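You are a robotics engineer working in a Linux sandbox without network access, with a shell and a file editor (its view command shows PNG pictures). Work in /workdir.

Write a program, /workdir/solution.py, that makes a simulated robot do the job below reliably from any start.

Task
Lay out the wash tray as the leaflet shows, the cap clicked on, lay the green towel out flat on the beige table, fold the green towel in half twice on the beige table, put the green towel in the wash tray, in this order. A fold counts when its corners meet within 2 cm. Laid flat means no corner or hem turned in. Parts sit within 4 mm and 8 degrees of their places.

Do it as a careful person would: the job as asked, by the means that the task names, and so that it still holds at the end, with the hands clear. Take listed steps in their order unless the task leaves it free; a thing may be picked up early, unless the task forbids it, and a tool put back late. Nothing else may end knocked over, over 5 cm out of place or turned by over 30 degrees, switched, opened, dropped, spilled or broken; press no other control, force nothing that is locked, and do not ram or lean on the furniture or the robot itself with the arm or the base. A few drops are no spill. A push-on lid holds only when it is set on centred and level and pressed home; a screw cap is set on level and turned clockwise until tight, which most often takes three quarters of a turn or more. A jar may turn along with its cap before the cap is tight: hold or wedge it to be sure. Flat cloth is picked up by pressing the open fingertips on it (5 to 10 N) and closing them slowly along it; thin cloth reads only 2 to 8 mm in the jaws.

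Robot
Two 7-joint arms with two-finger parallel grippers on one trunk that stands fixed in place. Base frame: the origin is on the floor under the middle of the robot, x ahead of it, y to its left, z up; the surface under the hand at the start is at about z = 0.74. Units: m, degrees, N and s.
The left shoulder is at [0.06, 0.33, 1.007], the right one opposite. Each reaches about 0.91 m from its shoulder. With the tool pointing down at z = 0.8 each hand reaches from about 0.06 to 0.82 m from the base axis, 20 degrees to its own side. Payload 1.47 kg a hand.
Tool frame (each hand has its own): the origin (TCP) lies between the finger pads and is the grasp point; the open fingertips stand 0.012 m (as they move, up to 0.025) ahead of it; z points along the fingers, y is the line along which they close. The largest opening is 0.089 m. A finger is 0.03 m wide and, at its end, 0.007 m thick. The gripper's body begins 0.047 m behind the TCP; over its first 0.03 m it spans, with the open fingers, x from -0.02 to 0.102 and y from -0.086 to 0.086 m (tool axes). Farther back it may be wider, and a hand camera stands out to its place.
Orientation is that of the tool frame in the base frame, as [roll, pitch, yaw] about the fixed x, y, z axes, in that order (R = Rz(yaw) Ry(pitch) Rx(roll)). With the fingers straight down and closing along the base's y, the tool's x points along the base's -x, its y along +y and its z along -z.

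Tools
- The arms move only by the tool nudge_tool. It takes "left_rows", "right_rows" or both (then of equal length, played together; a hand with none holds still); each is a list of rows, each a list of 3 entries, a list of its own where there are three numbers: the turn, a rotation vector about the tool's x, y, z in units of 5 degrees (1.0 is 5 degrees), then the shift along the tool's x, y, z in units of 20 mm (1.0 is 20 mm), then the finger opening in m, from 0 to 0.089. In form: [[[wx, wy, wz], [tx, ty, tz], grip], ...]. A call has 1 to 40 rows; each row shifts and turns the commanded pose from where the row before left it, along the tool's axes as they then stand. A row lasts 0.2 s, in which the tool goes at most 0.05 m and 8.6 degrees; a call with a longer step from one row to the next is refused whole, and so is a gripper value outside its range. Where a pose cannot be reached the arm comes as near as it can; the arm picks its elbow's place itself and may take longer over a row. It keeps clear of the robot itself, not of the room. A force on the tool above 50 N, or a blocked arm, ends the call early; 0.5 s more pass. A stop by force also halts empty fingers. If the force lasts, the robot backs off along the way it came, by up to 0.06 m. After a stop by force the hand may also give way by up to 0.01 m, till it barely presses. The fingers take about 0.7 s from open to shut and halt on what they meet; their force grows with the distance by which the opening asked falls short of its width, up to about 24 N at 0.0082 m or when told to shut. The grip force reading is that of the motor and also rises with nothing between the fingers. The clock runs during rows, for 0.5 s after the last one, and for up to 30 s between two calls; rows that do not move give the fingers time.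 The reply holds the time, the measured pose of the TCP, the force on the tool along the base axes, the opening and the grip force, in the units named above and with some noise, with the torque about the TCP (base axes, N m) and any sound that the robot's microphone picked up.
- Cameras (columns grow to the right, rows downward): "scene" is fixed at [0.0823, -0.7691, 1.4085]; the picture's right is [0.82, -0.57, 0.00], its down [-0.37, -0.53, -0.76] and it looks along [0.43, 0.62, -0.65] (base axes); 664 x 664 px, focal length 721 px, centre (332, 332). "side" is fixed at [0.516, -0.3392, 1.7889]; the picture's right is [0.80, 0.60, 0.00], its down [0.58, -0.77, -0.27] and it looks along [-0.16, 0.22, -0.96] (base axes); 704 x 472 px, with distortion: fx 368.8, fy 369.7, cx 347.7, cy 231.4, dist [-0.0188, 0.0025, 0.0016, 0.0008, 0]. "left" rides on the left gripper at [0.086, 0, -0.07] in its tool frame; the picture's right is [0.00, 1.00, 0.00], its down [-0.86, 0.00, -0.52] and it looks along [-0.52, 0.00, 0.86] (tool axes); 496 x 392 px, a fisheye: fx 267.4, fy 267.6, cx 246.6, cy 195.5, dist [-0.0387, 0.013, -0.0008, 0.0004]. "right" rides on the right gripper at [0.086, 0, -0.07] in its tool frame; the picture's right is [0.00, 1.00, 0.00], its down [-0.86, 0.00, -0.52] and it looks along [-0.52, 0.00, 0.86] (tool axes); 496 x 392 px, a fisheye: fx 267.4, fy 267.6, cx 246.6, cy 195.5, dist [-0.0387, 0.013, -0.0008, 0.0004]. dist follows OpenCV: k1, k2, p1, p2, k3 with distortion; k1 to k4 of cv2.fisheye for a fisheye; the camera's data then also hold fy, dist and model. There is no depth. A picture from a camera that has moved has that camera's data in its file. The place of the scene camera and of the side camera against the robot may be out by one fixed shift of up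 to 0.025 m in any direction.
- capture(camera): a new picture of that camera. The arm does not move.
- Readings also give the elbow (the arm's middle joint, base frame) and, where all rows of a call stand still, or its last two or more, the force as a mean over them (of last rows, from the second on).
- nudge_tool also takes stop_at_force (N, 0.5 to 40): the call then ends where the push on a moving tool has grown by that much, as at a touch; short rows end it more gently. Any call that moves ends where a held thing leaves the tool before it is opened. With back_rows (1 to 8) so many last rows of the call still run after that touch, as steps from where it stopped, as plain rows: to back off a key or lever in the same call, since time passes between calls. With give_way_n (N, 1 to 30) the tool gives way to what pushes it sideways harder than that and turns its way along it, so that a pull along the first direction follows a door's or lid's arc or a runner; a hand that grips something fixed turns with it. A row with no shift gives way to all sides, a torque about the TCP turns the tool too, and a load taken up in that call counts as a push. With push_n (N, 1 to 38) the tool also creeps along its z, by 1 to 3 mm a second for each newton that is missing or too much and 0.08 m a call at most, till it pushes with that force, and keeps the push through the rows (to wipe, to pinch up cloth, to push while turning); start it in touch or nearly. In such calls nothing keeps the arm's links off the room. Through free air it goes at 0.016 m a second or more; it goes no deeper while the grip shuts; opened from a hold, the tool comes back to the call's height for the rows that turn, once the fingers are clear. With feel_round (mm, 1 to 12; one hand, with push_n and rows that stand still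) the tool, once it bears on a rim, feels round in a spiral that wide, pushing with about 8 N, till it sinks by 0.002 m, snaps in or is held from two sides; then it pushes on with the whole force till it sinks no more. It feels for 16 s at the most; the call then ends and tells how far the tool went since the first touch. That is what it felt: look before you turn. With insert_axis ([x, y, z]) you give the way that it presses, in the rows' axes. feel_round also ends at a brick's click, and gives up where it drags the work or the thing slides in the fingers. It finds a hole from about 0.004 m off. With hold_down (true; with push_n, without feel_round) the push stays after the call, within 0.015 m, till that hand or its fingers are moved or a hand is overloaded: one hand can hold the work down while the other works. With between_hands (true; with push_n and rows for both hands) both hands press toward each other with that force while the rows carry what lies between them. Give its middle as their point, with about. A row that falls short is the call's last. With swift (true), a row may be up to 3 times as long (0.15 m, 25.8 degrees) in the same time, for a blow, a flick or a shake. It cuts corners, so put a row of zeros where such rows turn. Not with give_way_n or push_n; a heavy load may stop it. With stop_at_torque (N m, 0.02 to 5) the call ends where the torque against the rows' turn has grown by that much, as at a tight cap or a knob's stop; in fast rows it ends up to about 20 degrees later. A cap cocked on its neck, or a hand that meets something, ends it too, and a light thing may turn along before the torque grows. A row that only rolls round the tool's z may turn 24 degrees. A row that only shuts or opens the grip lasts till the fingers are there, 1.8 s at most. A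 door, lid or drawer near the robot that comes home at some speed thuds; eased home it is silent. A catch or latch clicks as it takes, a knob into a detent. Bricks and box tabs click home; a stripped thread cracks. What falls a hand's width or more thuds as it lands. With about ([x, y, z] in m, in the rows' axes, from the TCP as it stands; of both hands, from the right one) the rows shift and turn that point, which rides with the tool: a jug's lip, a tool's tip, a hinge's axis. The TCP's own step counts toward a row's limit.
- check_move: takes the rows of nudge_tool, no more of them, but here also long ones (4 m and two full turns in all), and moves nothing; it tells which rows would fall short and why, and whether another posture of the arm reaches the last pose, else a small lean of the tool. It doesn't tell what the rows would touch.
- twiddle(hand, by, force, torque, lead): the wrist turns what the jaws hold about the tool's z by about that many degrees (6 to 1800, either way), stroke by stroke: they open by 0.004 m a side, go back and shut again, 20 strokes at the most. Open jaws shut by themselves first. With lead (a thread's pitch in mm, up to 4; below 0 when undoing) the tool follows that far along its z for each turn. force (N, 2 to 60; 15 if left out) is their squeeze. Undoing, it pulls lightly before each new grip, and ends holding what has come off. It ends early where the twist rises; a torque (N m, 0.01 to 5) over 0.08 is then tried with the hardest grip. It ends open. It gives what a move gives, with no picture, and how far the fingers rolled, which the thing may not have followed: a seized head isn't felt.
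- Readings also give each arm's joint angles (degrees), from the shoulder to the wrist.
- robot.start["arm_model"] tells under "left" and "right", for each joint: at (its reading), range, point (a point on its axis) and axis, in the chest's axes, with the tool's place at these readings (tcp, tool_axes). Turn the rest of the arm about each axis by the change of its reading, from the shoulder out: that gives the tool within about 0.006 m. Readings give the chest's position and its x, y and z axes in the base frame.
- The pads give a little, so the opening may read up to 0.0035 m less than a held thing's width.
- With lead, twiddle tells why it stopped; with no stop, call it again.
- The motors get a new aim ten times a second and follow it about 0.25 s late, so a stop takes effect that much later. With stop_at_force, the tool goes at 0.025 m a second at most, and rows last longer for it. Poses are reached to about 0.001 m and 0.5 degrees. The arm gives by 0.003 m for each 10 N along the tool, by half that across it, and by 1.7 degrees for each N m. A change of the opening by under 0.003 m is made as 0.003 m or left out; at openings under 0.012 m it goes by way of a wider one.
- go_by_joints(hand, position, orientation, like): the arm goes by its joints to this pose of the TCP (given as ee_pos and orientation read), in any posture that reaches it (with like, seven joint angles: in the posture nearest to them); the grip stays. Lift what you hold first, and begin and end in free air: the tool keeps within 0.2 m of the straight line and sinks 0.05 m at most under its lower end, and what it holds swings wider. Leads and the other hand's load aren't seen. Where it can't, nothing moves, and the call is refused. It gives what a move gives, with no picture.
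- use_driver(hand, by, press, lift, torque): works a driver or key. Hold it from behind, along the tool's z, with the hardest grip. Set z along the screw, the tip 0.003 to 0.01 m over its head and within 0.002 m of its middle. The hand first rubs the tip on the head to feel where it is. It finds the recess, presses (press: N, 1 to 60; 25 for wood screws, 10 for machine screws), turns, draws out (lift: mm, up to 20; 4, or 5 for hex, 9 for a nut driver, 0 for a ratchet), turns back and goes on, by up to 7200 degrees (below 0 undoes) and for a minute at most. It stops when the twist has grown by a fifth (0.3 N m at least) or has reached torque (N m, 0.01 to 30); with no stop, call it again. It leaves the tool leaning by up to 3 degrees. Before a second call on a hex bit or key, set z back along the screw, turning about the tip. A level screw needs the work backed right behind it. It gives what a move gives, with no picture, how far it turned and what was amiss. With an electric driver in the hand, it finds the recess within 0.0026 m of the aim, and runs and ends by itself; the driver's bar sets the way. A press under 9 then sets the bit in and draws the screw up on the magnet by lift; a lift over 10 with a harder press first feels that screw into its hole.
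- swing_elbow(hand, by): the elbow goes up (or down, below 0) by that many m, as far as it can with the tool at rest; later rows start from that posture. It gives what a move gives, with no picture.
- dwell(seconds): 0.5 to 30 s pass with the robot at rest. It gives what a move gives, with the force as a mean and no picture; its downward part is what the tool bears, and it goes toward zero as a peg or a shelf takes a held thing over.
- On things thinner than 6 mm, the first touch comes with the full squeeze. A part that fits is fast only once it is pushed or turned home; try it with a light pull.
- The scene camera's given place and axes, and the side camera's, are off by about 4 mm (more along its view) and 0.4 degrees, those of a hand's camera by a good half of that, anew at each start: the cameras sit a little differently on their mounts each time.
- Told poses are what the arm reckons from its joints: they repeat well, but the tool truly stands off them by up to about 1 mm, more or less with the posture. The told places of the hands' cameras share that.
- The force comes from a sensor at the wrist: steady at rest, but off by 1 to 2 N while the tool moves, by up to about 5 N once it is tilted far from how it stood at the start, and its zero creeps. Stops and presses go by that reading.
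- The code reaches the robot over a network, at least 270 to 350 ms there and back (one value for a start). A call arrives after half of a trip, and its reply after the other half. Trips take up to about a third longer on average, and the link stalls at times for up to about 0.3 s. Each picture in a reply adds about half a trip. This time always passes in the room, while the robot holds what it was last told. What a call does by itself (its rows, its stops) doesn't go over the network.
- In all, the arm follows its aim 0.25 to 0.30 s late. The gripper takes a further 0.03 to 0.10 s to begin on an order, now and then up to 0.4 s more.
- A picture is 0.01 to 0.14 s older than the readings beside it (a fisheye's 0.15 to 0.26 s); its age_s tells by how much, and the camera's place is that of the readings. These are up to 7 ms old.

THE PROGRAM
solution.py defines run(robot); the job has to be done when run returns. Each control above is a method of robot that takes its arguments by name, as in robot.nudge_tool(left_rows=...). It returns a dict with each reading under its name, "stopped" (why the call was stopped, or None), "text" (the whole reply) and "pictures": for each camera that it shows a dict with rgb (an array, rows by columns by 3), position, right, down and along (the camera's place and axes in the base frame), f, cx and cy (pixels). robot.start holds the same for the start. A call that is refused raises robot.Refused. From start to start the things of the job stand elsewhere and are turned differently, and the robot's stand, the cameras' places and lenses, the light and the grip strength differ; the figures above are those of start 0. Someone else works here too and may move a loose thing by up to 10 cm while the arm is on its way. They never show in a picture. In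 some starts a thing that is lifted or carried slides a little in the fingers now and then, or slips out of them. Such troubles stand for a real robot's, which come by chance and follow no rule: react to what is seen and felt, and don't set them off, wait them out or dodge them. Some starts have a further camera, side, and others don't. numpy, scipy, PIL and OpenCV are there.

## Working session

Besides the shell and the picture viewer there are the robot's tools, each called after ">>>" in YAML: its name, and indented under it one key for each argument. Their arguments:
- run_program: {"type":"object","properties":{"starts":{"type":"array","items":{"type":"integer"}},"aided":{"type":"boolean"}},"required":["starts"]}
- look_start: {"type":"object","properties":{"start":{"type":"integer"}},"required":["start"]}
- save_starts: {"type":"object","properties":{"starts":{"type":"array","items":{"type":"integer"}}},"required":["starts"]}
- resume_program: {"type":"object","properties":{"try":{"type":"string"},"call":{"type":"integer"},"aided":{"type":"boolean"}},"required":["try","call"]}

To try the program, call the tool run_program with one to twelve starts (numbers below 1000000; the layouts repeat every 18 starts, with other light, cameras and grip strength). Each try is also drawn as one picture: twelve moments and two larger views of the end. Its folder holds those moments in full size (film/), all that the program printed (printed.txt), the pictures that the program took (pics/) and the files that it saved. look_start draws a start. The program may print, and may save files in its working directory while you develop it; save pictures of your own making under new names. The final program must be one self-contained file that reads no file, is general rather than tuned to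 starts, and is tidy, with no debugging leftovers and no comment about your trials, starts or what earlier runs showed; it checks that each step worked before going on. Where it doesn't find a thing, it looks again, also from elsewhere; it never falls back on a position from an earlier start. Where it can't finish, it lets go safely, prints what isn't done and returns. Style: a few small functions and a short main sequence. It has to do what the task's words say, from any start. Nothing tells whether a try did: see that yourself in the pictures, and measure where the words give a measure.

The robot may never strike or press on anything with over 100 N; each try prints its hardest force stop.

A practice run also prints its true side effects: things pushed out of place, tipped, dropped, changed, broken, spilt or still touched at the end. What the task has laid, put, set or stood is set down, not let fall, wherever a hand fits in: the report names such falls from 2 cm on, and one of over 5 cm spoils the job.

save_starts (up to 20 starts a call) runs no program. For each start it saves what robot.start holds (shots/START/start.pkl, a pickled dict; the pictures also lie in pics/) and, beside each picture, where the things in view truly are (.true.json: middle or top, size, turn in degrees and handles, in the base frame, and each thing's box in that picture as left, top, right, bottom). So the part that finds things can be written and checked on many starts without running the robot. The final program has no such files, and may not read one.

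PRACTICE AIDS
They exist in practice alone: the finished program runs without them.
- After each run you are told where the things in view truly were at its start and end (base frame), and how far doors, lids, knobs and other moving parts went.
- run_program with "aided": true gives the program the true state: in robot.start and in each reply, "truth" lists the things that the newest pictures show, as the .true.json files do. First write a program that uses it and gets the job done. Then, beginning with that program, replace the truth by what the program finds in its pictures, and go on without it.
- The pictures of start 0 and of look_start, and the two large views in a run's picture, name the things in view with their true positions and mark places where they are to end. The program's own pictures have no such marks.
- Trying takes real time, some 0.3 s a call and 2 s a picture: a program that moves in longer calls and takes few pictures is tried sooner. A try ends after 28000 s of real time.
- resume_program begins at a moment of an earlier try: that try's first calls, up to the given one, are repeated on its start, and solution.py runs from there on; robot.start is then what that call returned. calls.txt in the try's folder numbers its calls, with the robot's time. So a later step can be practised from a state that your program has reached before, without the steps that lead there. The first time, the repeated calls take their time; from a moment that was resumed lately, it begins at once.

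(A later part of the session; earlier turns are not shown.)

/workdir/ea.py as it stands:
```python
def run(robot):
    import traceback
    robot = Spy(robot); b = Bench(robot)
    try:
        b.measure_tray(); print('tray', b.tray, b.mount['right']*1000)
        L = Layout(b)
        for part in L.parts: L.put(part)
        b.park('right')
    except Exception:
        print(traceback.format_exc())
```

```bash
cd /workdir && cat build.sh && wc -l src/*.py ea.py solution.py && cat src/head.py src/motion.py
```

```text
#!/bin/bash
# build.sh parts... -> solution.py
cd /workdir; cat "$@" > solution.py; python3 -m py_compile solution.py; date
  191 src/cam.py
   38 src/dev.py
   22 src/head.py
  159 src/motion.py
  256 src/parts.py
  126 src/room.py
    8 src/shapes.py
   10 ea.py
  810 solution.py
 1620 total
"""Lays out the wash tray, then spreads the towel, folds it twice and puts it in the tray."""
import itertools

import cv2
import numpy as np
from scipy import ndimage, optimize
from scipy.spatial import cKDTree
from scipy.spatial.transform import Rotation

TABLE = 0.74
DECK = 0.028
BAY = 0.006
OPEN = 0.089
SIDE = {"left": 1, "right": -1}
OTHER = {"left": "right", "right": "left"}
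UP = np.array([0.0, 0.0, 1.0])


class Failed(Exception):
    """A step could not be done."""


# ---------------------------------------------------------------- geometry

def turn(axis, degrees):
    return Rotation.from_rotvec(np.radians(degrees) * np.asarray(axis, float)).as_matrix()


def heading(degrees):
    return np.array([np.cos(np.radians(degrees)), np.sin(np.radians(degrees))])


def bearing(vector):
    return np.degrees(np.arctan2(vector[1], vector[0]))


def wrap(degrees, period=360.0):
    return (degrees + period / 2) % period - period / 2


def unit(vector):
    return vector / max(np.linalg.norm(vector), 1e-9)


def at(xy, height):
    """The point that lies so high over the table."""
    return np.array([xy[0], xy[1], TABLE + height])


def down(yaw, lean=0.0, toward=None):
    """Tool axes with the camera looking along yaw and the fingers down, or leaning toward a bearing."""
    way = heading(yaw if toward is None else toward)
    return turn([way[1], -way[0], 0], lean) @ turn(UP, yaw) @ np.diag([-1.0, 1.0, -1.0])


def fingertip(gap):
    """How far the fingertips stand ahead of the TCP at this opening."""
    return np.sqrt(0.055 ** 2 - (0.0355 - (OPEN - gap) / 2) ** 2) - 0.030


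# ---------------------------------------------------------------- arms

class Kinematics:
    """One arm's geometry, for choosing poses and postures that it can take."""

    def __init__(self, start, hand):
        model, chest = start["arm_model"][hand], np.array(start["chest position"])
        self.side, self.zero, self.limits = SIDE[hand], np.array(model["at"]), np.array(model["range"])
        self.points, self.axes = np.array(model["point"]) + chest, np.array(model["axis"])
        self.tcp, self.tool = np.array(model["tcp"]) + chest, np.array(model["tool_axes"]).T
        self.shoulder = self.points[0]

    def forward(self, joints):
        turns = Rotation.from_rotvec(self.axes * np.radians(joints - self.zero)[:, None]).as_matrix()
        rot, shift, points, axes = np.eye(3), np.zeros(3), [], []
        for point, axis, step in zip(self.points, self.axes, turns):
            points.append(rot @ point + shift)
            axes.append(rot @ axis)
            rot, shift = rot @ step, shift + rot @ (point - step @ point)
        return rot @ self.tcp + shift, rot @ self.tool, np.array(points), np.array(axes)

    def solve(self, place, axes, margin=10.0):
        """Joint angles with the elbow straight up, or None where a joint would come near its end."""
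        swing = -self.side * bearing(place - 0.25 * axes[:, 2] - self.shoulder)
        roll = wrap(swing - 180 + self.side * bearing([axes[1, 1], -axes[0, 1]]))
        joints, free = np.array([swing, 15, 0, 95, 0, 70, roll]), [0, 1, 3, 4, 5, 6]
        for _ in range(30):
            tcp, tool, points, hinges = self.forward(joints)
            error = np.r_[place - tcp, 0.2 * Rotation.from_matrix(axes @ tool.T).as_rotvec()]
            if np.linalg.norm(error) < 5e-4:
                joints[6] = wrap(joints[6])
                fits = np.all(np.abs(joints - self.limits.mean(1)) < np.ptp(self.limits, axis=1) / 2 - margin)
                return joints if fits and joints[3] > 30 else None
            jacobian = np.c_[np.cross(hinges, tcp - points), 0.2 * hinges][free].T
            step = np.linalg.solve(jacobian.T @ jacobian + 1e-4 * np.eye(6), jacobian.T @ error)
            joints[free] += np.degrees(step) / max(1.0, np.abs(step).max() / 0.5)
        return None


class Arms:
    """Moves the hands through waypoints in the base frame and keeps the newest readings."""

    def __init__(self, robot):
        self.robot, self.now = robot, robot.start
        self.model = {hand: Kinematics(robot.start, hand) for hand in SIDE}
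        self.grip = {hand: OPEN for hand in SIDE}

    def place(self, hand):
        return np.array(self.now[hand + "_ee_pos"])

    def axes(self, hand):
        return Rotation.from_euler("xyz", self.now[hand + "_orientation"], degrees=True).as_matrix()

    def joints(self, hand):
        return np.array(self.now[hand + "_joint angles"])

    def gap(self, hand):
        return self.now[hand + "_finger_gap"]

    def force(self, hand):
        return np.array(self.now.get(hand + "_mean force", self.now[hand + "_force"]))

    def follow(self, waypoints, speed=0.2, least=1, **options):
        """Runs waypoints {hand: (place, axes, grip)}, None meaning unchanged; True if nothing stopped them."""
        state = {hand: (self.place(hand), self.axes(hand), self.grip[hand]) for point in waypoints for hand in point}
        rows = {hand: [] for hand in state}
        for point in waypoints:
            goal = {hand: tuple(old if new is None else new for old, new in zip(was, point.get(hand, was)))
                    for hand, was in state.items()}
            spin = {hand: Rotation.from_matrix(state[hand][1].T @ goal[hand][1]).as_rotvec(degrees=True) for hand in state}
            count = int(np.ceil(max(max(np.linalg.norm(goal[hand][0] - state[hand][0]) / (0.2 * speed),
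                                        np.linalg.norm(spin[hand]) / 8.4, least) for hand in state)))
            for hand, (place, axes, grip) in state.items():
                for k in range(count):
                    along = axes @ Rotation.from_rotvec(spin[hand] * k / count, degrees=True).as_matrix()
                    shift = along.T @ (goal[hand][0] - place) / count
                    opening = np.clip(grip + (goal[hand][2] - grip) * (k + 1) / count, 0, OPEN)
                    rows[hand].append([(spin[hand] / count / 5).tolist(), (shift / 0.02).tolist(), float(opening)])
            state = goal
        for first in range(0, max(map(len, rows.values())), 40):
            chunk = {hand: rows[hand][first:first + 40] for hand in rows}
            self.now = self.robot.nudge_tool(**{hand + "_rows": chunk[hand] for hand in chunk}, **options)
            self.grip.update({hand: chunk[hand][-1][2] for hand in chunk})
            if self.now["stopped"] or "out of reach" in self.now["text"]:
                return False
        return True

    def move(self, hand, place=None, axes=None, grip=None, **options):
        return self.follow([{hand: (place, axes, grip)}], **options)

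    def reaches(self, hand, poses):
        return all(self.model[hand].solve(*pose) is not None for pose in poses)

    def route(self, hand, start, places, axes):
        """Poses through the places while the tool turns from start to axes the way its wrist allows."""
        model = self.model[hand]
        first, last = model.solve(*start, margin=0.0), model.solve(places[-1], axes, margin=0.0)
        corners = np.array([start[0], *places])
        run = np.r_[0, np.cumsum(np.linalg.norm(np.diff(corners, axis=0), axis=1) + 1e-6)]
        whole = Rotation.from_matrix(axes @ start[1].T).as_rotvec(degrees=True)
        if first is not None and last is not None:
            roll = SIDE[hand] * (last[6] - last[0] - first[6] + first[0])
            if abs(roll - whole[2]) > 180:
                whole *= 1 - 360 / np.linalg.norm(whole)
        shares = np.unique(np.r_[np.linspace(0, 1, 13), run / run[-1]].round(3))[1:]
        return [(np.array([np.interp(share * run[-1], run, c) for c in corners.T]),
                 Rotation.from_rotvec(whole * share, degrees=True).as_matrix() @ start[1]) for share in shares]

    def swing(self, hand, place, axes):
        """Goes to a pose in free air by the joints, ending with the elbow up."""
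        joints = self.model[hand].solve(place, axes, margin=3.0)
        if joints is None:
            return False
        try:
            self.now = self.robot.go_by_joints(hand=hand, position=place.tolist(), like=joints.tolist(),
                                               orientation=Rotation.from_matrix(axes).as_euler("xyz", degrees=True).tolist())
        except self.robot.Refused:
            return False
        return not self.now["stopped"]
```

```bash
cd /workdir && cat src/cam.py src/shapes.py
```

```text
# ---------------------------------------------------------------- pictures

# log(red/green), log(blue/green) and log brightness, each against the beige table
COLOURS = {
    "table": [(0, 0, 0), (0, 0.02, -0.5)],
    "white": [(-0.055, 0.13, 0.35), (-0.06, 0.14, -0.15)],
    "grey": [(-0.09, 0.18, -0.7)],
    "dark": [(0, 0.1, -1.5)],
    "wood": [(0.2, -0.11, -0.3), (0.27, -0.2, -0.9)],
    "green": [(-0.64, -0.15, -0.6), (-0.3, -0.05, -0.45), (-0.6, -0.1, -1.4)],
    "pink": [(0.38, 0.28, 0.1)],
    "magenta": [(0.58, 0.43, -0.55)],
    "orange": [(0.5, -0.55, -0.25), (0.62, -0.7, -0.7)],
    "yellow": [(0.13, -0.65, -0.2), (0.15, -1.2, -0.8)],
    "blue": [(-0.7, 0.65, -0.7)],
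}
NAMES = list(COLOURS)
FINGER_ROWS = 335


def tint(rgb):
    logs = np.log(cv2.GaussianBlur(rgb.astype(np.float32), (0, 0), 1.0) + 4)
    return np.stack([logs[..., 0] - logs[..., 1], logs[..., 2] - logs[..., 1], logs.mean(-1)], -1)


def sample(image, pixels):
    """Reads an image between its pixels; 0 beyond its edge."""
    return ndimage.map_coordinates(image, [pixels[..., 1], pixels[..., 0]], order=1)


class View:
    """A picture of a hand's fisheye camera: its geometry and the colour name of each pixel."""

    def __init__(self, picture, mount=np.zeros(6), beige=None):
        self.rgb = picture["rgb"]
        self.told = np.array(picture["position"], float), np.array([picture[k] for k in ("right", "down", "along")], float).T
        self.focal = np.array([picture["f"], picture["fy"]])
        self.centre = np.array([picture["cx"], picture["cy"]])
        self.lens = np.r_[picture["dist"][::-1], 1.0]
        self.remount(mount)
        self.tint = tint(self.rgb)
        self.beige = self.table_tint() if beige is None else beige
        self.tint -= self.beige
        shades = [(index, shade) for index, name in enumerate(NAMES) for shade in COLOURS[name]]
        distance = [(((self.tint - np.float32(shade)) * np.float32([1, 1, 0.16])) ** 2).sum(-1) for _, shade in shades]
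        self.labels = np.array([index for index, _ in shades])[np.argmin(distance, 0)]
        self.labels[FINGER_ROWS:] = NAMES.index("dark")
        blocked = cv2.morphologyEx(self.mask("dark"), cv2.MORPH_OPEN, np.ones((9, 9)))
        self.clear = 1 - cv2.dilate(blocked, np.ones((7, 7)))

    def remount(self, mount):
        """Corrects the told pose by a shift (m) and a turn (rad) along the camera's axes."""
        place, axes = self.told
        self.place, self.axes = place + axes @ mount[:3], axes @ Rotation.from_rotvec(mount[3:]).as_matrix()

    def table_tint(self):
        """The commonest light tint in front of the robot."""
        pixels = self.pixels(np.mgrid[0.3:0.8:0.01, -0.3:0.4:0.01, TABLE:TABLE + 0.001].reshape(3, -1).T).astype(int)
        columns, rows = pixels[np.all((pixels > 5) & (pixels < [490, 300]), 1)].T
        tints = self.tint[rows, columns][self.tint[rows, columns, 2] > 3.8]
        alike = np.linalg.norm(tints[::10, None, :2] - tints[:, :2], axis=2) < 0.03
        return np.median(tints[alike[alike.sum(1).argmax()]], 0)

    def mask(self, *names):
        return np.isin(self.labels, [NAMES.index(name) for name in names]).astype(np.float32)

    def pixels(self, points):
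        local = (points - self.place) @ self.axes
        radius = np.hypot(local[..., 0], local[..., 1]) + 1e-12
        angle = np.minimum(np.arctan2(radius, local[..., 2]), 1.5)
        return self.centre + self.focal * local[..., :2] * (angle * np.polyval(self.lens, angle ** 2) / radius)[..., None]

    def rays(self, pixels):
        flat = (np.asarray(pixels, float) - self.centre) / self.focal
        angle = radius = np.linalg.norm(flat, axis=-1) + 1e-12
        for _ in range(5):
            angle = radius / np.polyval(self.lens, angle ** 2)
        return np.concatenate([flat * (np.sin(angle) / radius)[..., None], np.cos(angle)[..., None]], -1) @ self.axes.T

    def ground(self, pixels, height=0.0):
        """Where the rays of these pixels come down to a height over the table."""
        rays = self.rays(pixels)
        return self.place + rays * ((TABLE + height - self.place[2]) / np.minimum(rays[..., 2], -1e-3))[..., None]


# ---------------------------------------------------------------- rigid things; a pose is [x, y, height of the foot, yaw]

class Shape:
    """A convex thing of one colour: a rounded rectangle, drawn in by some inset at each height."""

    def __init__(self, colours, length, width, radius, profile):
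        self.colours, self.length, self.width = colours.split(), length, width
        self.height, self.round = profile[-1][0], radius * 2 >= length
        self.middle = (profile[0][0] + self.height) / 2
        ways = heading(np.arange(7.5, 360, 15)).T
        centres = np.sign(ways) * (np.array([length, width]) / 2 - radius)
        self.points = np.vstack([np.c_[centres + ways * (radius - inset), np.full(len(ways), z)] for z, inset in profile])
        box = np.array(list(itertools.product(*(np.linspace(-0.5, 0.5, count) for count in (7, 5, 7)))))
        box = box[np.hypot(box[:, 0], box[:, 1]) < (0.57 if self.round else 1)]
        self.solid = (box + UP / 2) * [length, width, self.height]


def posed(points, pose):
    return points @ turn(UP, pose[3]).T + at(pose[:2], pose[2])


def outline(shape, pose, view, count=80):
    """Points of the shape that lie along its outline in a view, with their pixels and outward normals."""
    rays = posed(shape.points, pose) - view.place
    flat = rays[:, :2] / np.maximum(-rays[:, 2:], 1e-3)
    loop = cv2.convexHull(flat.astype(np.float32), returnPoints=False).ravel()
    loop = np.r_[loop, loop[0]]
    run = np.r_[0, np.cumsum(np.linalg.norm(np.diff(flat[loop], axis=0), axis=1))]
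    points = np.stack([np.interp(np.linspace(0, run[-1], count, endpoint=False), run, c) for c in shape.points[loop].T], 1)
    pixels = view.pixels(posed(points, pose))
    normals = (np.roll(pixels, 1, 0) - np.roll(pixels, -1, 0))[:, ::-1] * [1, -1]
    normals *= np.sign(np.sum(normals * (pixels - pixels.mean(0)))) / (np.linalg.norm(normals, axis=1, keepdims=True) + 1e-9)
    return points, pixels, normals


def edges(shape, pose, view, reach):
    """Outline points whose colour edge lies within reach (m), that edge's pixels, the normals, and how many were in sight."""
    points, pixels, normals = outline(shape, pose, view)
    span = max(2.5, reach * view.focal[0] / np.linalg.norm(at(pose[:2], pose[2]) - view.place))
    steps = np.arange(-span - 1, span + 1.01, 0.5)
    lines = pixels[:, None] + steps[:, None] * normals[:, None]
    profile = ndimage.gaussian_filter1d(sample(view.mask(*shape.colours), lines), 2.0, axis=1, mode="nearest")
    fall = profile[:, :-1] - profile[:, 1:]
    crossing = (profile[:, :-1] >= 0.5) & (profile[:, 1:] < 0.5)
    offsets = steps[:-1] + 0.5 * (profile[:, :-1] - 0.5) / np.maximum(fall, 1e-6)
    offset = offsets[np.arange(len(points)), np.where(crossing, np.abs(offsets), 1e9).argmin(1)]
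    found = pixels + np.clip(offset, -99, 99)[:, None] * normals
    in_sight = (sample(view.clear, pixels) > 0.99) & ((pose[2] < 0.007) | (pose[2] + points[:, 2] > DECK))
    good = crossing.any(1) & in_sight & (sample(view.clear, found) > 0.99)
    return points[good], found[good], normals[good], in_sight.sum()


def misfit(pose, views, matches):
    return np.concatenate([np.sum((view.pixels(posed(points, pose)) - found) * normals, 1)
                           for view, (points, found, normals, _) in zip(views, matches)])


def fit(shape, pose, views, free=(0, 1, 3), reaches=(0.015, 0.008, 0.004, 0.002)):
    """Fits the shape's outline to the views; gives the pose and the share of the outline that agrees."""
    pose, free = np.array(pose, float), [i for i in free if i != 3 or not shape.round]
    scale = np.array([0.001, 0.001, 0.001, 1.0])[free]

    def moved(change):
        return pose + np.bincount(free, change * scale, 4)

    for reach in reaches:
        matches = [edges(shape, pose, view, reach) for view in views]
        if sum(len(match[0]) for match in matches) < 15:
            return pose, 0.0
        pose = moved(optimize.least_squares(lambda change: np.r_[misfit(moved(change), views, matches), 0.05 * change],
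                                            np.zeros(len(free)), loss="cauchy", f_scale=reach * 350, max_nfev=8).x)
    return pose, np.sum(np.abs(misfit(pose, views, matches)) < 2.2) / max(sum(match[3] for match in matches), 45)


def find(shape, views, wanted=lambda pose: True, height=0.0):
    """The pose that agrees best with all views, starting from the blobs of the shape's colour in each."""
    tried, best = [], (None, 0.0)
    for view in views:
        mask = cv2.morphologyEx(view.mask(*shape.colours), cv2.MORPH_OPEN, np.ones((3, 3))).astype(np.uint8)
        for contour in cv2.findContours(mask, cv2.RETR_EXTERNAL, cv2.CHAIN_APPROX_NONE)[0]:
            centre, sides, yaw = cv2.minAreaRect(view.ground(contour[:, 0], height + shape.middle)[:, :2].astype(np.float32))
            pose = np.array([*centre, height, yaw + 90 * (sides[1] > sides[0])])
            sized = 0.5 * shape.width < min(sides) and max(sides) < 1.3 * shape.length + 2 * shape.height
            if not sized or not wanted(pose) or sum(np.linalg.norm(pose[:2] - old) < 0.01 for old in tried) > 1:
                continue
            tried.append(pose[:2])
            best = max(best, fit(shape, pose, views), key=lambda result: result[1])
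    return best


def calibrate(shape, pose, views):
    """The camera's true seat on its mount, and the shape's pose, from views of it from several sides."""
    scale, state = np.r_[0.001, 0.001, 0, 0.2, [0.001] * 3, [0.002] * 3], np.zeros(10)

    def errors(state, matches):
        for view in views:
            view.remount(state[4:] * scale[4:])
        return np.r_[misfit(pose + state[:4] * scale[:4], views, matches), 0.01 * state[:4], 0.7 * state[4:]]

    for reach in (0.01, 0.005, 0.003):
        matches = [edges(shape, pose + state[:4] * scale[:4], view, reach) for view in views]
        state = optimize.least_squares(errors, state, args=(matches,), loss="cauchy", f_scale=reach * 250).x
        errors(state, matches)
    return state[4:] * scale[4:], pose + state[:4] * scale[:4]


TRAY = Shape("wood", 0.306, 0.290, 0.0005, [(0, 0), (0.028, 0)])
DISH = Shape("white grey", 0.090, 0.058, 0.006, [(0, 0.003), (0.0175, 0)])
SOAP = Shape("pink", 0.074, 0.044, 0.008, [(0, 0.007), (0.002, 0.002), (0.007, 0), (0.019, 0), (0.024, 0.002), (0.026, 0.007)])
SCRUBBER = Shape("orange", 0.076, 0.032, 0.005, [(0.014, 0.002), (0.017, 0), (0.026, 0), (0.030, 0.003)])
BOTTLE = Shape("yellow", 0.050, 0.050, 0.025, [(0, 0.002), (0.003, 0), (0.074, 0), (0.106, 0.012)])
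CAP = Shape("white grey", 0.033, 0.033, 0.0165, [(0, 0), (0.021, 0), (0.023, 0.002)])
```

```bash
cd /workdir && cat src/room.py src/dev.py ea.py
```

```text
# ---------------------------------------------------------------- the work place

# how high a thing of each colour may stand over the table
TALLEST = {"table": -1, "white": 0.27, "grey": 0.07, "dark": 1, "wood": 0.03, "green": 0.08, "pink": 0.16,
           "magenta": 0.16, "orange": 0.04, "yellow": 0.11, "blue": 0.14}
HIGH = TABLE + 0.27
PARK = {"left": (np.array([0.36, 0.40, 1.10]), down(35, -15)), "right": (np.array([0.36, -0.40, 1.10]), down(-35, -15))}


def obstacles(views):
    """Points of a 1 cm grid that stand on the table and that every view shows as filled by something."""
    grid = np.moveaxis(np.mgrid[0.15:1.05:0.01, -0.7:0.8:0.01, TABLE + 0.01:TABLE + 0.275:0.01], 0, -1)
    filled, seen = np.ones(grid.shape[:3], bool), np.zeros(grid.shape[:3])
    for view in views:
        points = grid[filled]
        pixels = view.pixels(points)
        shown = sample(view.clear, pixels) > 0.99
        tallest = ndimage.maximum_filter(np.array([TALLEST[name] for name in NAMES], np.float32)[view.labels], 3)
        seen[filled] += shown
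        filled[filled.copy()] = ~shown | (sample(tallest, pixels) > points[:, 2] - TABLE - 0.005)
    filled &= seen >= 3
    for level in range(1, filled.shape[2]):
        below = ndimage.binary_closing(filled[..., level - 1], np.ones((3, 3))) | filled[..., level - 1]
        filled[..., level] &= below | np.roll(below, 1, 0)
    return grid[filled]


def hand_spheres(gap):
    """The gripper as spheres [x, y, z, radius] in the tool frame."""
    half = [(0.007, gap / 2 + 0.005, 0.012, 0.008), (-0.007, gap / 2 + 0.005, 0.012, 0.008), (0, gap / 2 + 0.008, -0.015, 0.015),
            (0, gap / 2 + 0.02, -0.045, 0.018), (0, gap / 2 + 0.03, -0.065, 0.016),
            (0, 0.018, -0.075, 0.036), (0, 0.018, -0.11, 0.036), (0, 0.015, -0.14, 0.038)]
    middle = [(-0.042, 0, -0.098, 0.024), (0.088, 0, -0.075, 0.022), (0.06, 0, -0.11, 0.012), (0, 0, -0.18, 0.045), (0, 0, -0.24, 0.055)]
    return np.vstack([half, np.array(half) * [1, -1, 1, 1], middle])


class Bench(Arms):
    """The robot together with what it has seen of the table."""

    def __init__(self, robot):
        super().__init__(robot)
        self.mount = {hand: np.zeros(6) for hand in SIDE}
        self.beige = {hand: View(robot.start["pictures"][hand]).beige for hand in SIDE}
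        self.views, self.tray, self.clutter = [], None, None

    def look(self, hand):
        return View(self.robot.capture(camera=hand)["pictures"][hand], self.mount[hand], self.beige[hand])

    def travel(self, hand, place, axes, grip=None):
        """Takes an empty hand up, over and down to a pose."""
        here, high = self.place(hand), HIGH
        if np.linalg.norm(here - place) < 0.07 and Rotation.from_matrix(axes @ self.axes(hand).T).magnitude() < 0.3:
            return self.move(hand, place, axes, grip)
        if here[2] < high - 0.01:
            self.move(hand, self.over(hand, here, self.axes(hand), high), speed=0.24)
        above = self.over(hand, place, axes, high)
        if not self.swing(hand, above, axes):
            self.park(OTHER[hand])
            if not self.swing(hand, above, axes):
                return False
        if np.linalg.norm(above - place) > 0.002 or grip is not None and abs(grip - self.grip[hand]) > 0.002:
            return self.move(hand, place, axes, grip, speed=0.24)
        return True

    def over(self, hand, place, axes, height):
        """A place at that height over the given one, drawn toward the shoulder as far as the arm needs it."""
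        inward = unit((self.model[hand].shoulder - place) * [1, 1, 0])
        for shift in np.arange(0, 0.2, 0.02):
            above = np.r_[place[:2], max(place[2], height)] + shift * inward
            if self.model[hand].solve(above, axes, margin=3.0) is not None:
                return above
        return np.r_[place[:2], max(place[2], height)]

    def park(self, hand):
        place, axes = PARK[hand]
        if np.linalg.norm(self.place(hand) - place) > 0.02:
            if self.place(hand)[2] < HIGH - 0.01:
                self.move(hand, self.over(hand, self.place(hand), self.axes(hand), HIGH), speed=0.24)
            self.swing(hand, place, axes)

    def survey(self, shift=0.0):
        """Pictures of the whole table from both hands, and the clutter that they show."""
        self.views = []
        for hand, far in (("left", 0.22), ("right", -0.13)):
            self.park(OTHER[hand])
            for place, axes in ((np.array([0.43, SIDE[hand] * 0.05 + shift, 1.09]), down(-SIDE[hand] * 10, -12)),
                                (np.array([0.69, far + shift, 1.09]), down(180, 25, 0)), PARK[hand]):
                if self.travel(hand, place, axes, OPEN):
                    self.views.append(self.look(hand))
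        self.clutter = obstacles(self.views)

    def measure_tray(self):
        """Finds the tray and uses it to calibrate the right hand's camera."""
        for shift in (0.0, -0.06, 0.06):
            self.survey(shift)
            pose, agreement = find(TRAY, self.views)
            if agreement > 0.3:
                break
        else:
            raise Failed("the wash tray was not found")
        pose[3] = wrap(pose[3], 90)
        own = self.views[-3:]
        for yaw, height, ahead in ((-90, 0.15, 0.10), (-180, 0.24, 0.08), (-270, 0.15, 0.10)):
            place, axes = posed(np.array([ahead, 0, height]), pose), down(yaw + pose[3], -8)
            if self.travel("right", place, axes):
                own.append(self.look("right"))
        self.mount["right"], self.tray = calibrate(TRAY, pose, own)
        self.views += own[3:]
        self.clutter = obstacles(self.views)

    def in_tray(self, x, y, height=0.0):
        return posed(np.array([x, y, height]), self.tray)

    def on_table(self, pose):
        x, y = (pose[:2] - self.tray[:2]) @ turn(UP, self.tray[3])[:2, :2]
        return -0.19 < x < 0.5 and -0.2 < y < 0.85


def room(tree, poses, gap, load=np.zeros((0, 3))):
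    """The least distance from the gripper, and from points that it carries, to the points of a tree."""
    spheres = np.vstack([hand_spheres(gap), np.c_[load, np.zeros(len(load))]])
    centres = np.array([place + spheres[:, :3] @ axes.T for place, axes in poses])
    over_table = np.where(spheres[:, 3] > 0.015, centres[..., 2] - TABLE, 1.0)
    return (np.minimum(tree.query(centres, distance_upper_bound=0.12)[0], over_table) - spheres[:, 3]).min()


# ---- development only
import pickle, time
np.set_printoptions(precision=4, suppress=True, linewidth=200)
_LOG = open('log.txt', 'w')
def print(*a, **k):
    _LOG.write(' '.join(str(x) for x in a) + '\n'); _LOG.flush()
note = print; _T0 = time.time()
class Spy:
    def __init__(s, robot):
        s._r = robot; s.start = robot.start; s.Refused = robot.Refused; s.n = 0; s.truth = {}; s._see(robot.start)
        pickle.dump({a: b for a, b in robot.start.items() if a != 'text'}, open('start.pkl', 'wb'))
    def _see(s, r):
        for t in r.get('truth') or []:
            key = t['name'] + (' top' if t['name'] == 'wash tray' and 'top' in t else '')
            old = s.truth.get(key); s.truth[key] = t
            if old and t['name'].split()[-1] in ('dish', 'soap', 'scrubber', 'cap', 'tray') + (('bottle',) if 'lotion' in key else ()) and 'centre' in t and (old['centre'], old.get('yaw'), old.get('tilt')) != (t['centre'], t.get('yaw'), t.get('tilt')):
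                print('     TRUE', key, t['centre'], t.get('yaw'), t.get('tilt'))
            if key == 'green towel' and (not old or old['own_corners'] != t['own_corners']):
                print('     TRUE towel', t['own_corners'], t['top_z'], t['lies_open'], {k: v for k, v in t.items() if k not in ('name', 'centre', 'corners', 'own_corners', 'top_z', 'lies_open', 'box')} or '')
    def __getattr__(s, name):
        f = getattr(s._r, name)
        def call(**k):
            t0 = time.time()
            try: r = f(**k)
            except s.Refused as e:
                print('   REFUSED', name, str(e)[:200]); raise
            s.n += 1
            if name == 'capture':
                pickle.dump(({a: b for a, b in r.items() if a != 'text'}), open('cap%03d.pkl' % s.n, 'wb'))
                print('  #%d capture %s real %.0f took %.1f' % (s.n, k['camera'], time.time() - _T0, time.time() - t0))
            elif 't' in r:
                hs = [h for h in SIDE if h + '_rows' in k or k.get('hand') == h]
                o = {a: b for a, b in k.items() if not a.endswith('_rows') and a not in ('hand', 'position', 'orientation', 'like')}
                extra = [l[:170] for l in r['text'].split('\n') if not l.startswith(('t:', 'left_', 'right_', 'chest', 'left joints allow', 'right joints allow', 'truth')) and 'as much as was asked' not in l]
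                print('  #%d %.1f (%.1f) %s %s' % (s.n, r['t'], time.time() - t0, name[:5], o or ''), *['%s %s F%s g%.1f/%.0f q%s' % (h[0], r[h + '_ee_pos'], r.get(h + '_mean force', r[h + '_force']), r[h + '_finger_gap'] * 1000, r[h + '_grasp_force'], [int(x) for x in r[h + '_joint angles']]) for h in hs], 'STOP' if r['stopped'] else '', *extra)
            s._see(r)
            return r
        return call
def run(robot):
    import traceback
    robot = Spy(robot); b = Bench(robot)
    try:
        b.measure_tray(); print('tray', b.tray, b.mount['right']*1000)
        L = Layout(b)
        for part in L.parts: L.put(part)
        b.park('right')
    except Exception:
        print(traceback.format_exc())
```

```bash
cd /workdir && cat src/parts.py
```

```text
# ---------------------------------------------------------------- the parts of the wash tray

def label_signs(pose, view):
    """For each degree round the bottle, how surely a view shows its white label (above 0) or its yellow wall."""
    pose, normals = fit(BOTTLE, pose, [view], reaches=(0.004, 0.002))[0], np.c_[heading(np.arange(360)).T, np.zeros(360)]
    ring = at(pose[:2], pose[2]) + 0.025 * normals + np.linspace(0.04, 0.062, 5)[:, None, None] * UP
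    distance, pixels = np.linalg.norm(view.place - ring, axis=-1), view.pixels(ring)
    facing = np.clip(np.sum((view.place - ring) * normals, -1) / distance - 0.2, 0, 1) * sample(view.clear, pixels)
    return np.sum(facing ** 2 / distance * np.clip(4 * sample(view.tint[..., 1], pixels) + 1.4, -1, 1), 0)


def label_bearing(signs):
    score = ndimage.uniform_filter1d(signs, 161, mode="wrap")
    return bearing(heading(np.flatnonzero(score > score.max() - 1e-4 * np.ptp(score))).sum(1))


class Part:
    """A loose part: how high over its foot the fingertips take it, and where it was last seen."""

    def __init__(self, name, shape, tips):
        self.name, self.shape, self.tips, self.pose, self.signs = name, shape, tips, None, np.zeros(360)

    def holds(self):
        """Ways to take it, upright ones first: the yaw against its own, the lean, and its width between the fingers."""
        shape = self.shape
        sides = [(yaw, shape.width) for yaw in range(0, 360, 20 if shape.round else 180)]
        sides += [(yaw, shape.length) for yaw in (90, 270) if not shape.round and shape.length < 0.08]
        return [(yaw, lean, width) for lean in (0, -15, 15, -30, 30, -42, -54) for yaw, width in sides]

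    def grasp(self, pose, hold):
        yaw, lean, width = hold
        axes = down(pose[3] + yaw, lean)
        pads = at(pose[:2], pose[2] + 0.006 + max(self.tips, 0.011 * bool(lean)))
        return pads + (0.006 - fingertip(width)) * axes[:, 2], axes

    def spot(self, views, wanted, heights=(0.0,)):
        """Takes its pose from the views, if they show it."""
        results = [] if self.pose is None else [fit(self.shape, self.pose, views)]
        for height in heights:
            if not any(agreement > 0.7 for _, agreement in results):
                results.append(find(self.shape, views, wanted, height))
        pose, agreement = max(results, key=lambda result: result[1])
        if agreement < 0.35:
            note("spot", self.name, "NOT FOUND", results)
            return False
        if self.shape is BOTTLE:
            stayed = self.pose is not None and np.linalg.norm(pose[:2] - self.pose[:2]) < 0.008
            self.signs = stayed * self.signs + sum(label_signs(pose, view) for view in views)
            pose[3] = label_bearing(self.signs)
        elif self.pose is not None:
            pose[3] = self.pose[3] + (0 if self.shape.round else wrap(pose[3] - self.pose[3], 180))
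        note("spot", self.name, pose, round(agreement, 2))
        self.pose = pose
        return True

    def off(self, goal):
        """How far it is from a pose: the shift in m, and the turn in degrees."""
        period = {BOTTLE: 360, CAP: 1e-6}.get(self.shape, 180)
        return np.linalg.norm(self.pose[:2] - goal[:2]), abs(wrap(self.pose[3] - goal[3], period))


class Layout:
    """Brings the parts to their places in the tray."""

    def __init__(self, bench):
        self.bench, self.placed = bench, []
        self.parts = [Part("soap dish", DISH, 0.010), Part("soap", SOAP, 0.014), Part("scrubber", SCRUBBER, 0.016),
                      Part("bottle", BOTTLE, 0.046), Part("cap", CAP, 0.005)]
        self.take_stock()

    def take_stock(self):
        """Finds the parts that are not yet placed in the bench's survey, and takes all parts out of its clutter."""
        bench = self.bench
        for part in self.parts:
            if part in self.placed or part.spot(bench.views, bench.on_table, (0.0, BAY, DECK)):
                beside = cKDTree(posed(part.shape.solid, part.pose)[:, :2]).query(bench.clutter[:, :2])[0] < 0.022
                bench.clutter = bench.clutter[~beside]

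    def tree(self, without):
        things = [posed(part.shape.solid, part.pose) for part in self.parts if part is not without and part.pose is not None]
        return cKDTree(np.vstack([self.bench.clutter, *things]))

    def goal(self, part):
        dish, _, _, bottle, _ = self.parts
        if part.shape is SOAP:
            return dish.pose + [0, 0, 0.004, 0]
        if part.shape is CAP:
            return bottle.pose + [0, 0, 0.086, 0]
        y, height, yaw = {DISH: (0.085, 0.020, 90), SCRUBBER: (-0.008, 0.018, 0), BOTTLE: (-0.0905, 0.008, 180)}[part.shape]
        return np.r_[self.bench.in_tray(0.1055, y)[:2], height, yaw + self.bench.tray[3]]

    def carries(self, tree, hand, part, hold, goals):
        """Ways to carry the part to one of the goals, low ones first, each with the room that it leaves."""
        bench, (start, axes) = self.bench, part.grasp(part.pose, hold)
        load = (posed(part.shape.solid[::2], part.pose) - start) @ axes
        for height, goal, via in itertools.product((0.015, 0.05, 0.08, 0.12, 0.18), goals, ([], [(0.09, 0.2)], [(-0.02, 0.2)])):
            end, turned = part.grasp(goal, hold)
            first, last = (place + UP * max(height - foot, 0.036 * (foot > 0)) for place, foot in ((start, part.pose[2]), (end, goal[2])))
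            between = [bench.in_tray(*point, start[2] - TABLE - part.pose[2] + max(height, 0.05)) for point in via]
            poses = [(first, axes)] + bench.route(hand, (first, axes), between + [last], turned)
            free = room(tree, poses, hold[2], load)
            if free > 0 and bench.reaches(hand, [(end, turned), poses[0]] + poses[::-2]):
                yield free, goal, poses

    def free_spots(self, tree, hand, part):
        """Poses on the table where the right hand can take the part upright."""
        shoulder = self.bench.model[hand].shoulder[:2]
        spots = [self.bench.in_tray(x, y, 0.01) for y in (0.23, 0.29, 0.35, 0.41) for x in (0.14, 0.08, 0.2, 0.02, -0.04)]
        spots.sort(key=lambda spot: -round(min(tree.query(spot)[0], 0.085), 2))
        return [np.r_[spot[:2], 0, part.pose[3] + bearing(spot[:2] - shoulder) - bearing(part.pose[:2] - shoulder) + extra]
                for spot in spots if self.bench.reaches("right", [(spot + 0.15 * UP, down(180))]) for extra in (0, 50, -50)][:9]

    def plans(self, part, direct):
        """Ways to move the part, to its place if direct and else to a free spot, each with the room that it leaves."""
        bench, tree = self.bench, self.tree(part)
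        for hold, hand in itertools.product(part.holds(), ("right", "left")):
            if direct and (hand == "left" or hold[1] or hold[2] > part.shape.width):
                continue
            place, axes = part.grasp(part.pose, hold)
            approach = [(place - back * axes[:, 2], axes) for back in (0, 0.03, 0.07, 0.11)]
            if not bench.reaches(hand, approach[::3]):
                continue
            free = room(tree, approach, min(hold[2] + 0.02, OPEN))
            if free < -0.02:
                continue
            turns = {BOTTLE: [0], CAP: range(0, 360, 90)}.get(part.shape, [0, 180])
            goals = [self.goal(part) + [0, 0, 0, yaw] for yaw in turns] if direct else self.free_spots(tree, hand, part)
            way = first_roomy(self.carries(tree, hand, part, hold, goals), 0.012)
            if way:
                yield min(free, way[0]), hand, hold, *way[1:]

    def plan(self, part):
        best = first_roomy(itertools.chain(self.plans(part, True), self.plans(part, False)), 0.008)
        note("plan", part.name, best and best[:4], best and best[4][0][0])
        if not best:
            raise Failed(f"the {part.name} is out of reach")
        return best[1:]

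    def approach(self, part, hand, hold):
        """Comes down to the part, looking at it on the way; False if it is not where it was."""
        bench, before = self.bench, part.pose
        bench.park(OTHER[hand])
        for back in (0.11, 0.05):
            place, axes = part.grasp(part.pose, hold)
            bench.travel(hand, place - back * axes[:, 2], axes, OPEN)
            if not part.spot([bench.look(hand)], lambda pose: np.linalg.norm(pose[:2] - before[:2]) < 0.16, [before[2]]):
                part.pose = None
                return False
            shift, twist = part.off(before)
            if shift > 0.012 or twist > 12:
                return False
        return True

    def pick(self, part, hand, hold):
        bench, (place, axes) = self.bench, part.grasp(part.pose, hold)
        bench.move(hand, place - 0.03 * axes[:, 2], axes, min(hold[2] + 0.02, OPEN), speed=0.1, least=2)
        bench.move(hand, place, axes, stop_at_force=5)
        if np.linalg.norm(bench.place(hand) - place) < 0.008:
            bench.move(hand, grip=hold[2] + 0.004, least=2)
            bench.move(hand, grip=hold[2] - 0.012, least=5)
            if abs(bench.gap(hand) - hold[2]) < 0.006:
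                return True
        self.let_go(hand, hold[2])
        return False

    def let_go(self, hand, width):
        bench = self.bench
        bench.move(hand, grip=min(width + 0.012, OPEN), least=3)
        bench.move(hand, bench.place(hand) - 0.05 * bench.axes(hand)[:, 2], speed=0.12)

    def sag(self, part, hand, hold):
        """How far the camera shows the part to hang below its intended seat in the fingers."""
        bench = self.bench
        yaw = bearing([bench.axes(hand)[1, 1], -bench.axes(hand)[0, 1]]) - hold[0]
        meant = np.r_[bench.place(hand) - part.grasp(np.array([0, 0, 0, yaw]), hold)[0], yaw]
        seen, agreement = fit(part.shape, meant, [bench.look(hand)], [2], (0.008, 0.004, 0.002))
        note("inhand", meant, seen - meant, round(agreement, 2))
        return meant[2] - seen[2] if agreement > 0.2 else np.nan

    def set_down(self, part, hand, hold, goal, slide):
        """Lowers the part till it bears and works it in where it has met a rim; True if it is down."""
        bench, (place, axes) = self.bench, part.grasp(goal, hold)
        if goal[2] > 0:
            bench.move(hand, place + (0.028 + slide) * UP, axes, speed=0.1)
        bench.move(hand, place - 0.008 * UP, axes, speed=0.015 if goal[2] > 0 else 0.025, stop_at_force=4)
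        push = 28 if part.shape is CAP else 10
        for options in ({}, {"feel_round": 4}):
            if goal[2] > 0 and bench.place(hand)[2] > place[2] + slide + (0.003 if options or part.shape is not CAP else -0.003):
                bench.move(hand, least=10, push_n=push, **options)
        note("down", bench.place(hand) - place, slide)
        return goal[2] == 0 or -0.006 < bench.place(hand)[2] - place[2] < slide + 0.004

    def shift(self, part):
        """Moves the part once: to its place if that can be done, else to a free spot."""
        bench = self.bench
        hand, hold, goal, poses = self.plan(part)
        if not self.approach(part, hand, hold) or not self.pick(part, hand, hold):
            return
        sag = self.sag(part, hand, hold) if goal[2] > 0 else np.nan
        while True:
            bench.follow([{hand: (*pose, None)} for pose in poses], speed=0.15)
            part.pose, part.signs = goal, 0.1 * np.roll(part.signs, round(goal[3] - part.pose[3]))
            if abs(bench.gap(hand) - hold[2]) > 0.006:
                part.pose = None
                break
            slide = np.nan_to_num(self.sag(part, hand, hold) - sag) if goal[2] > 0 else 0.0
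            if self.set_down(part, hand, hold, goal, np.clip(slide, 0, 0.012)):
                break
            tree = self.tree(part)
            way = first_roomy(self.carries(tree, hand, part, hold, self.free_spots(tree, hand, part)), 0.012)
            if not way:
                break
            _, goal, poses = way
        self.let_go(hand, hold[2])

    def seated(self, part):
        """Looks at the tray and the part from two sides and tells whether the part sits in its place."""
        bench, goal, views = self.bench, self.goal(part), []
        if part.off(goal)[0] > 0.02:
            return False
        for yaw in (-55, 55):
            if bench.travel("right", at(goal[:2] - 0.07 * heading(yaw), 0.16), down(yaw), OPEN):
                views.append(bench.look("right"))
        tray, agreement = fit(TRAY, bench.tray, views)
        note("tray", tray, agreement)
        bench.tray = tray if agreement > 0.3 else bench.tray
        if not part.spot(views, lambda pose: True, ()):
            part.pose = None
            return False
        shift, twist = part.off(self.goal(part))
        rise = fit(part.shape, part.pose, views, (0, 1, 2, 3))[0][2] - goal[2]
        note("seated", part.name, shift, twist, rise)
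        return shift < 0.003 and twist < 5 and rise < 0.003

    def put(self, part):
        for _ in range(12):
            if part.pose is None:
                self.bench.survey()
                self.take_stock()
            elif self.seated(part):
                return self.placed.append(part)
            elif part.pose is not None:
                self.shift(part)
        raise Failed(f"the {part.name} is not in its place")


def first_roomy(options, enough):
    """The first option whose room is enough, else the roomiest."""
    best = None
    for option in options:
        if option[0] >= enough:
            return option
        best = option if best is None or option[0] > best[0] else best
    return best
```

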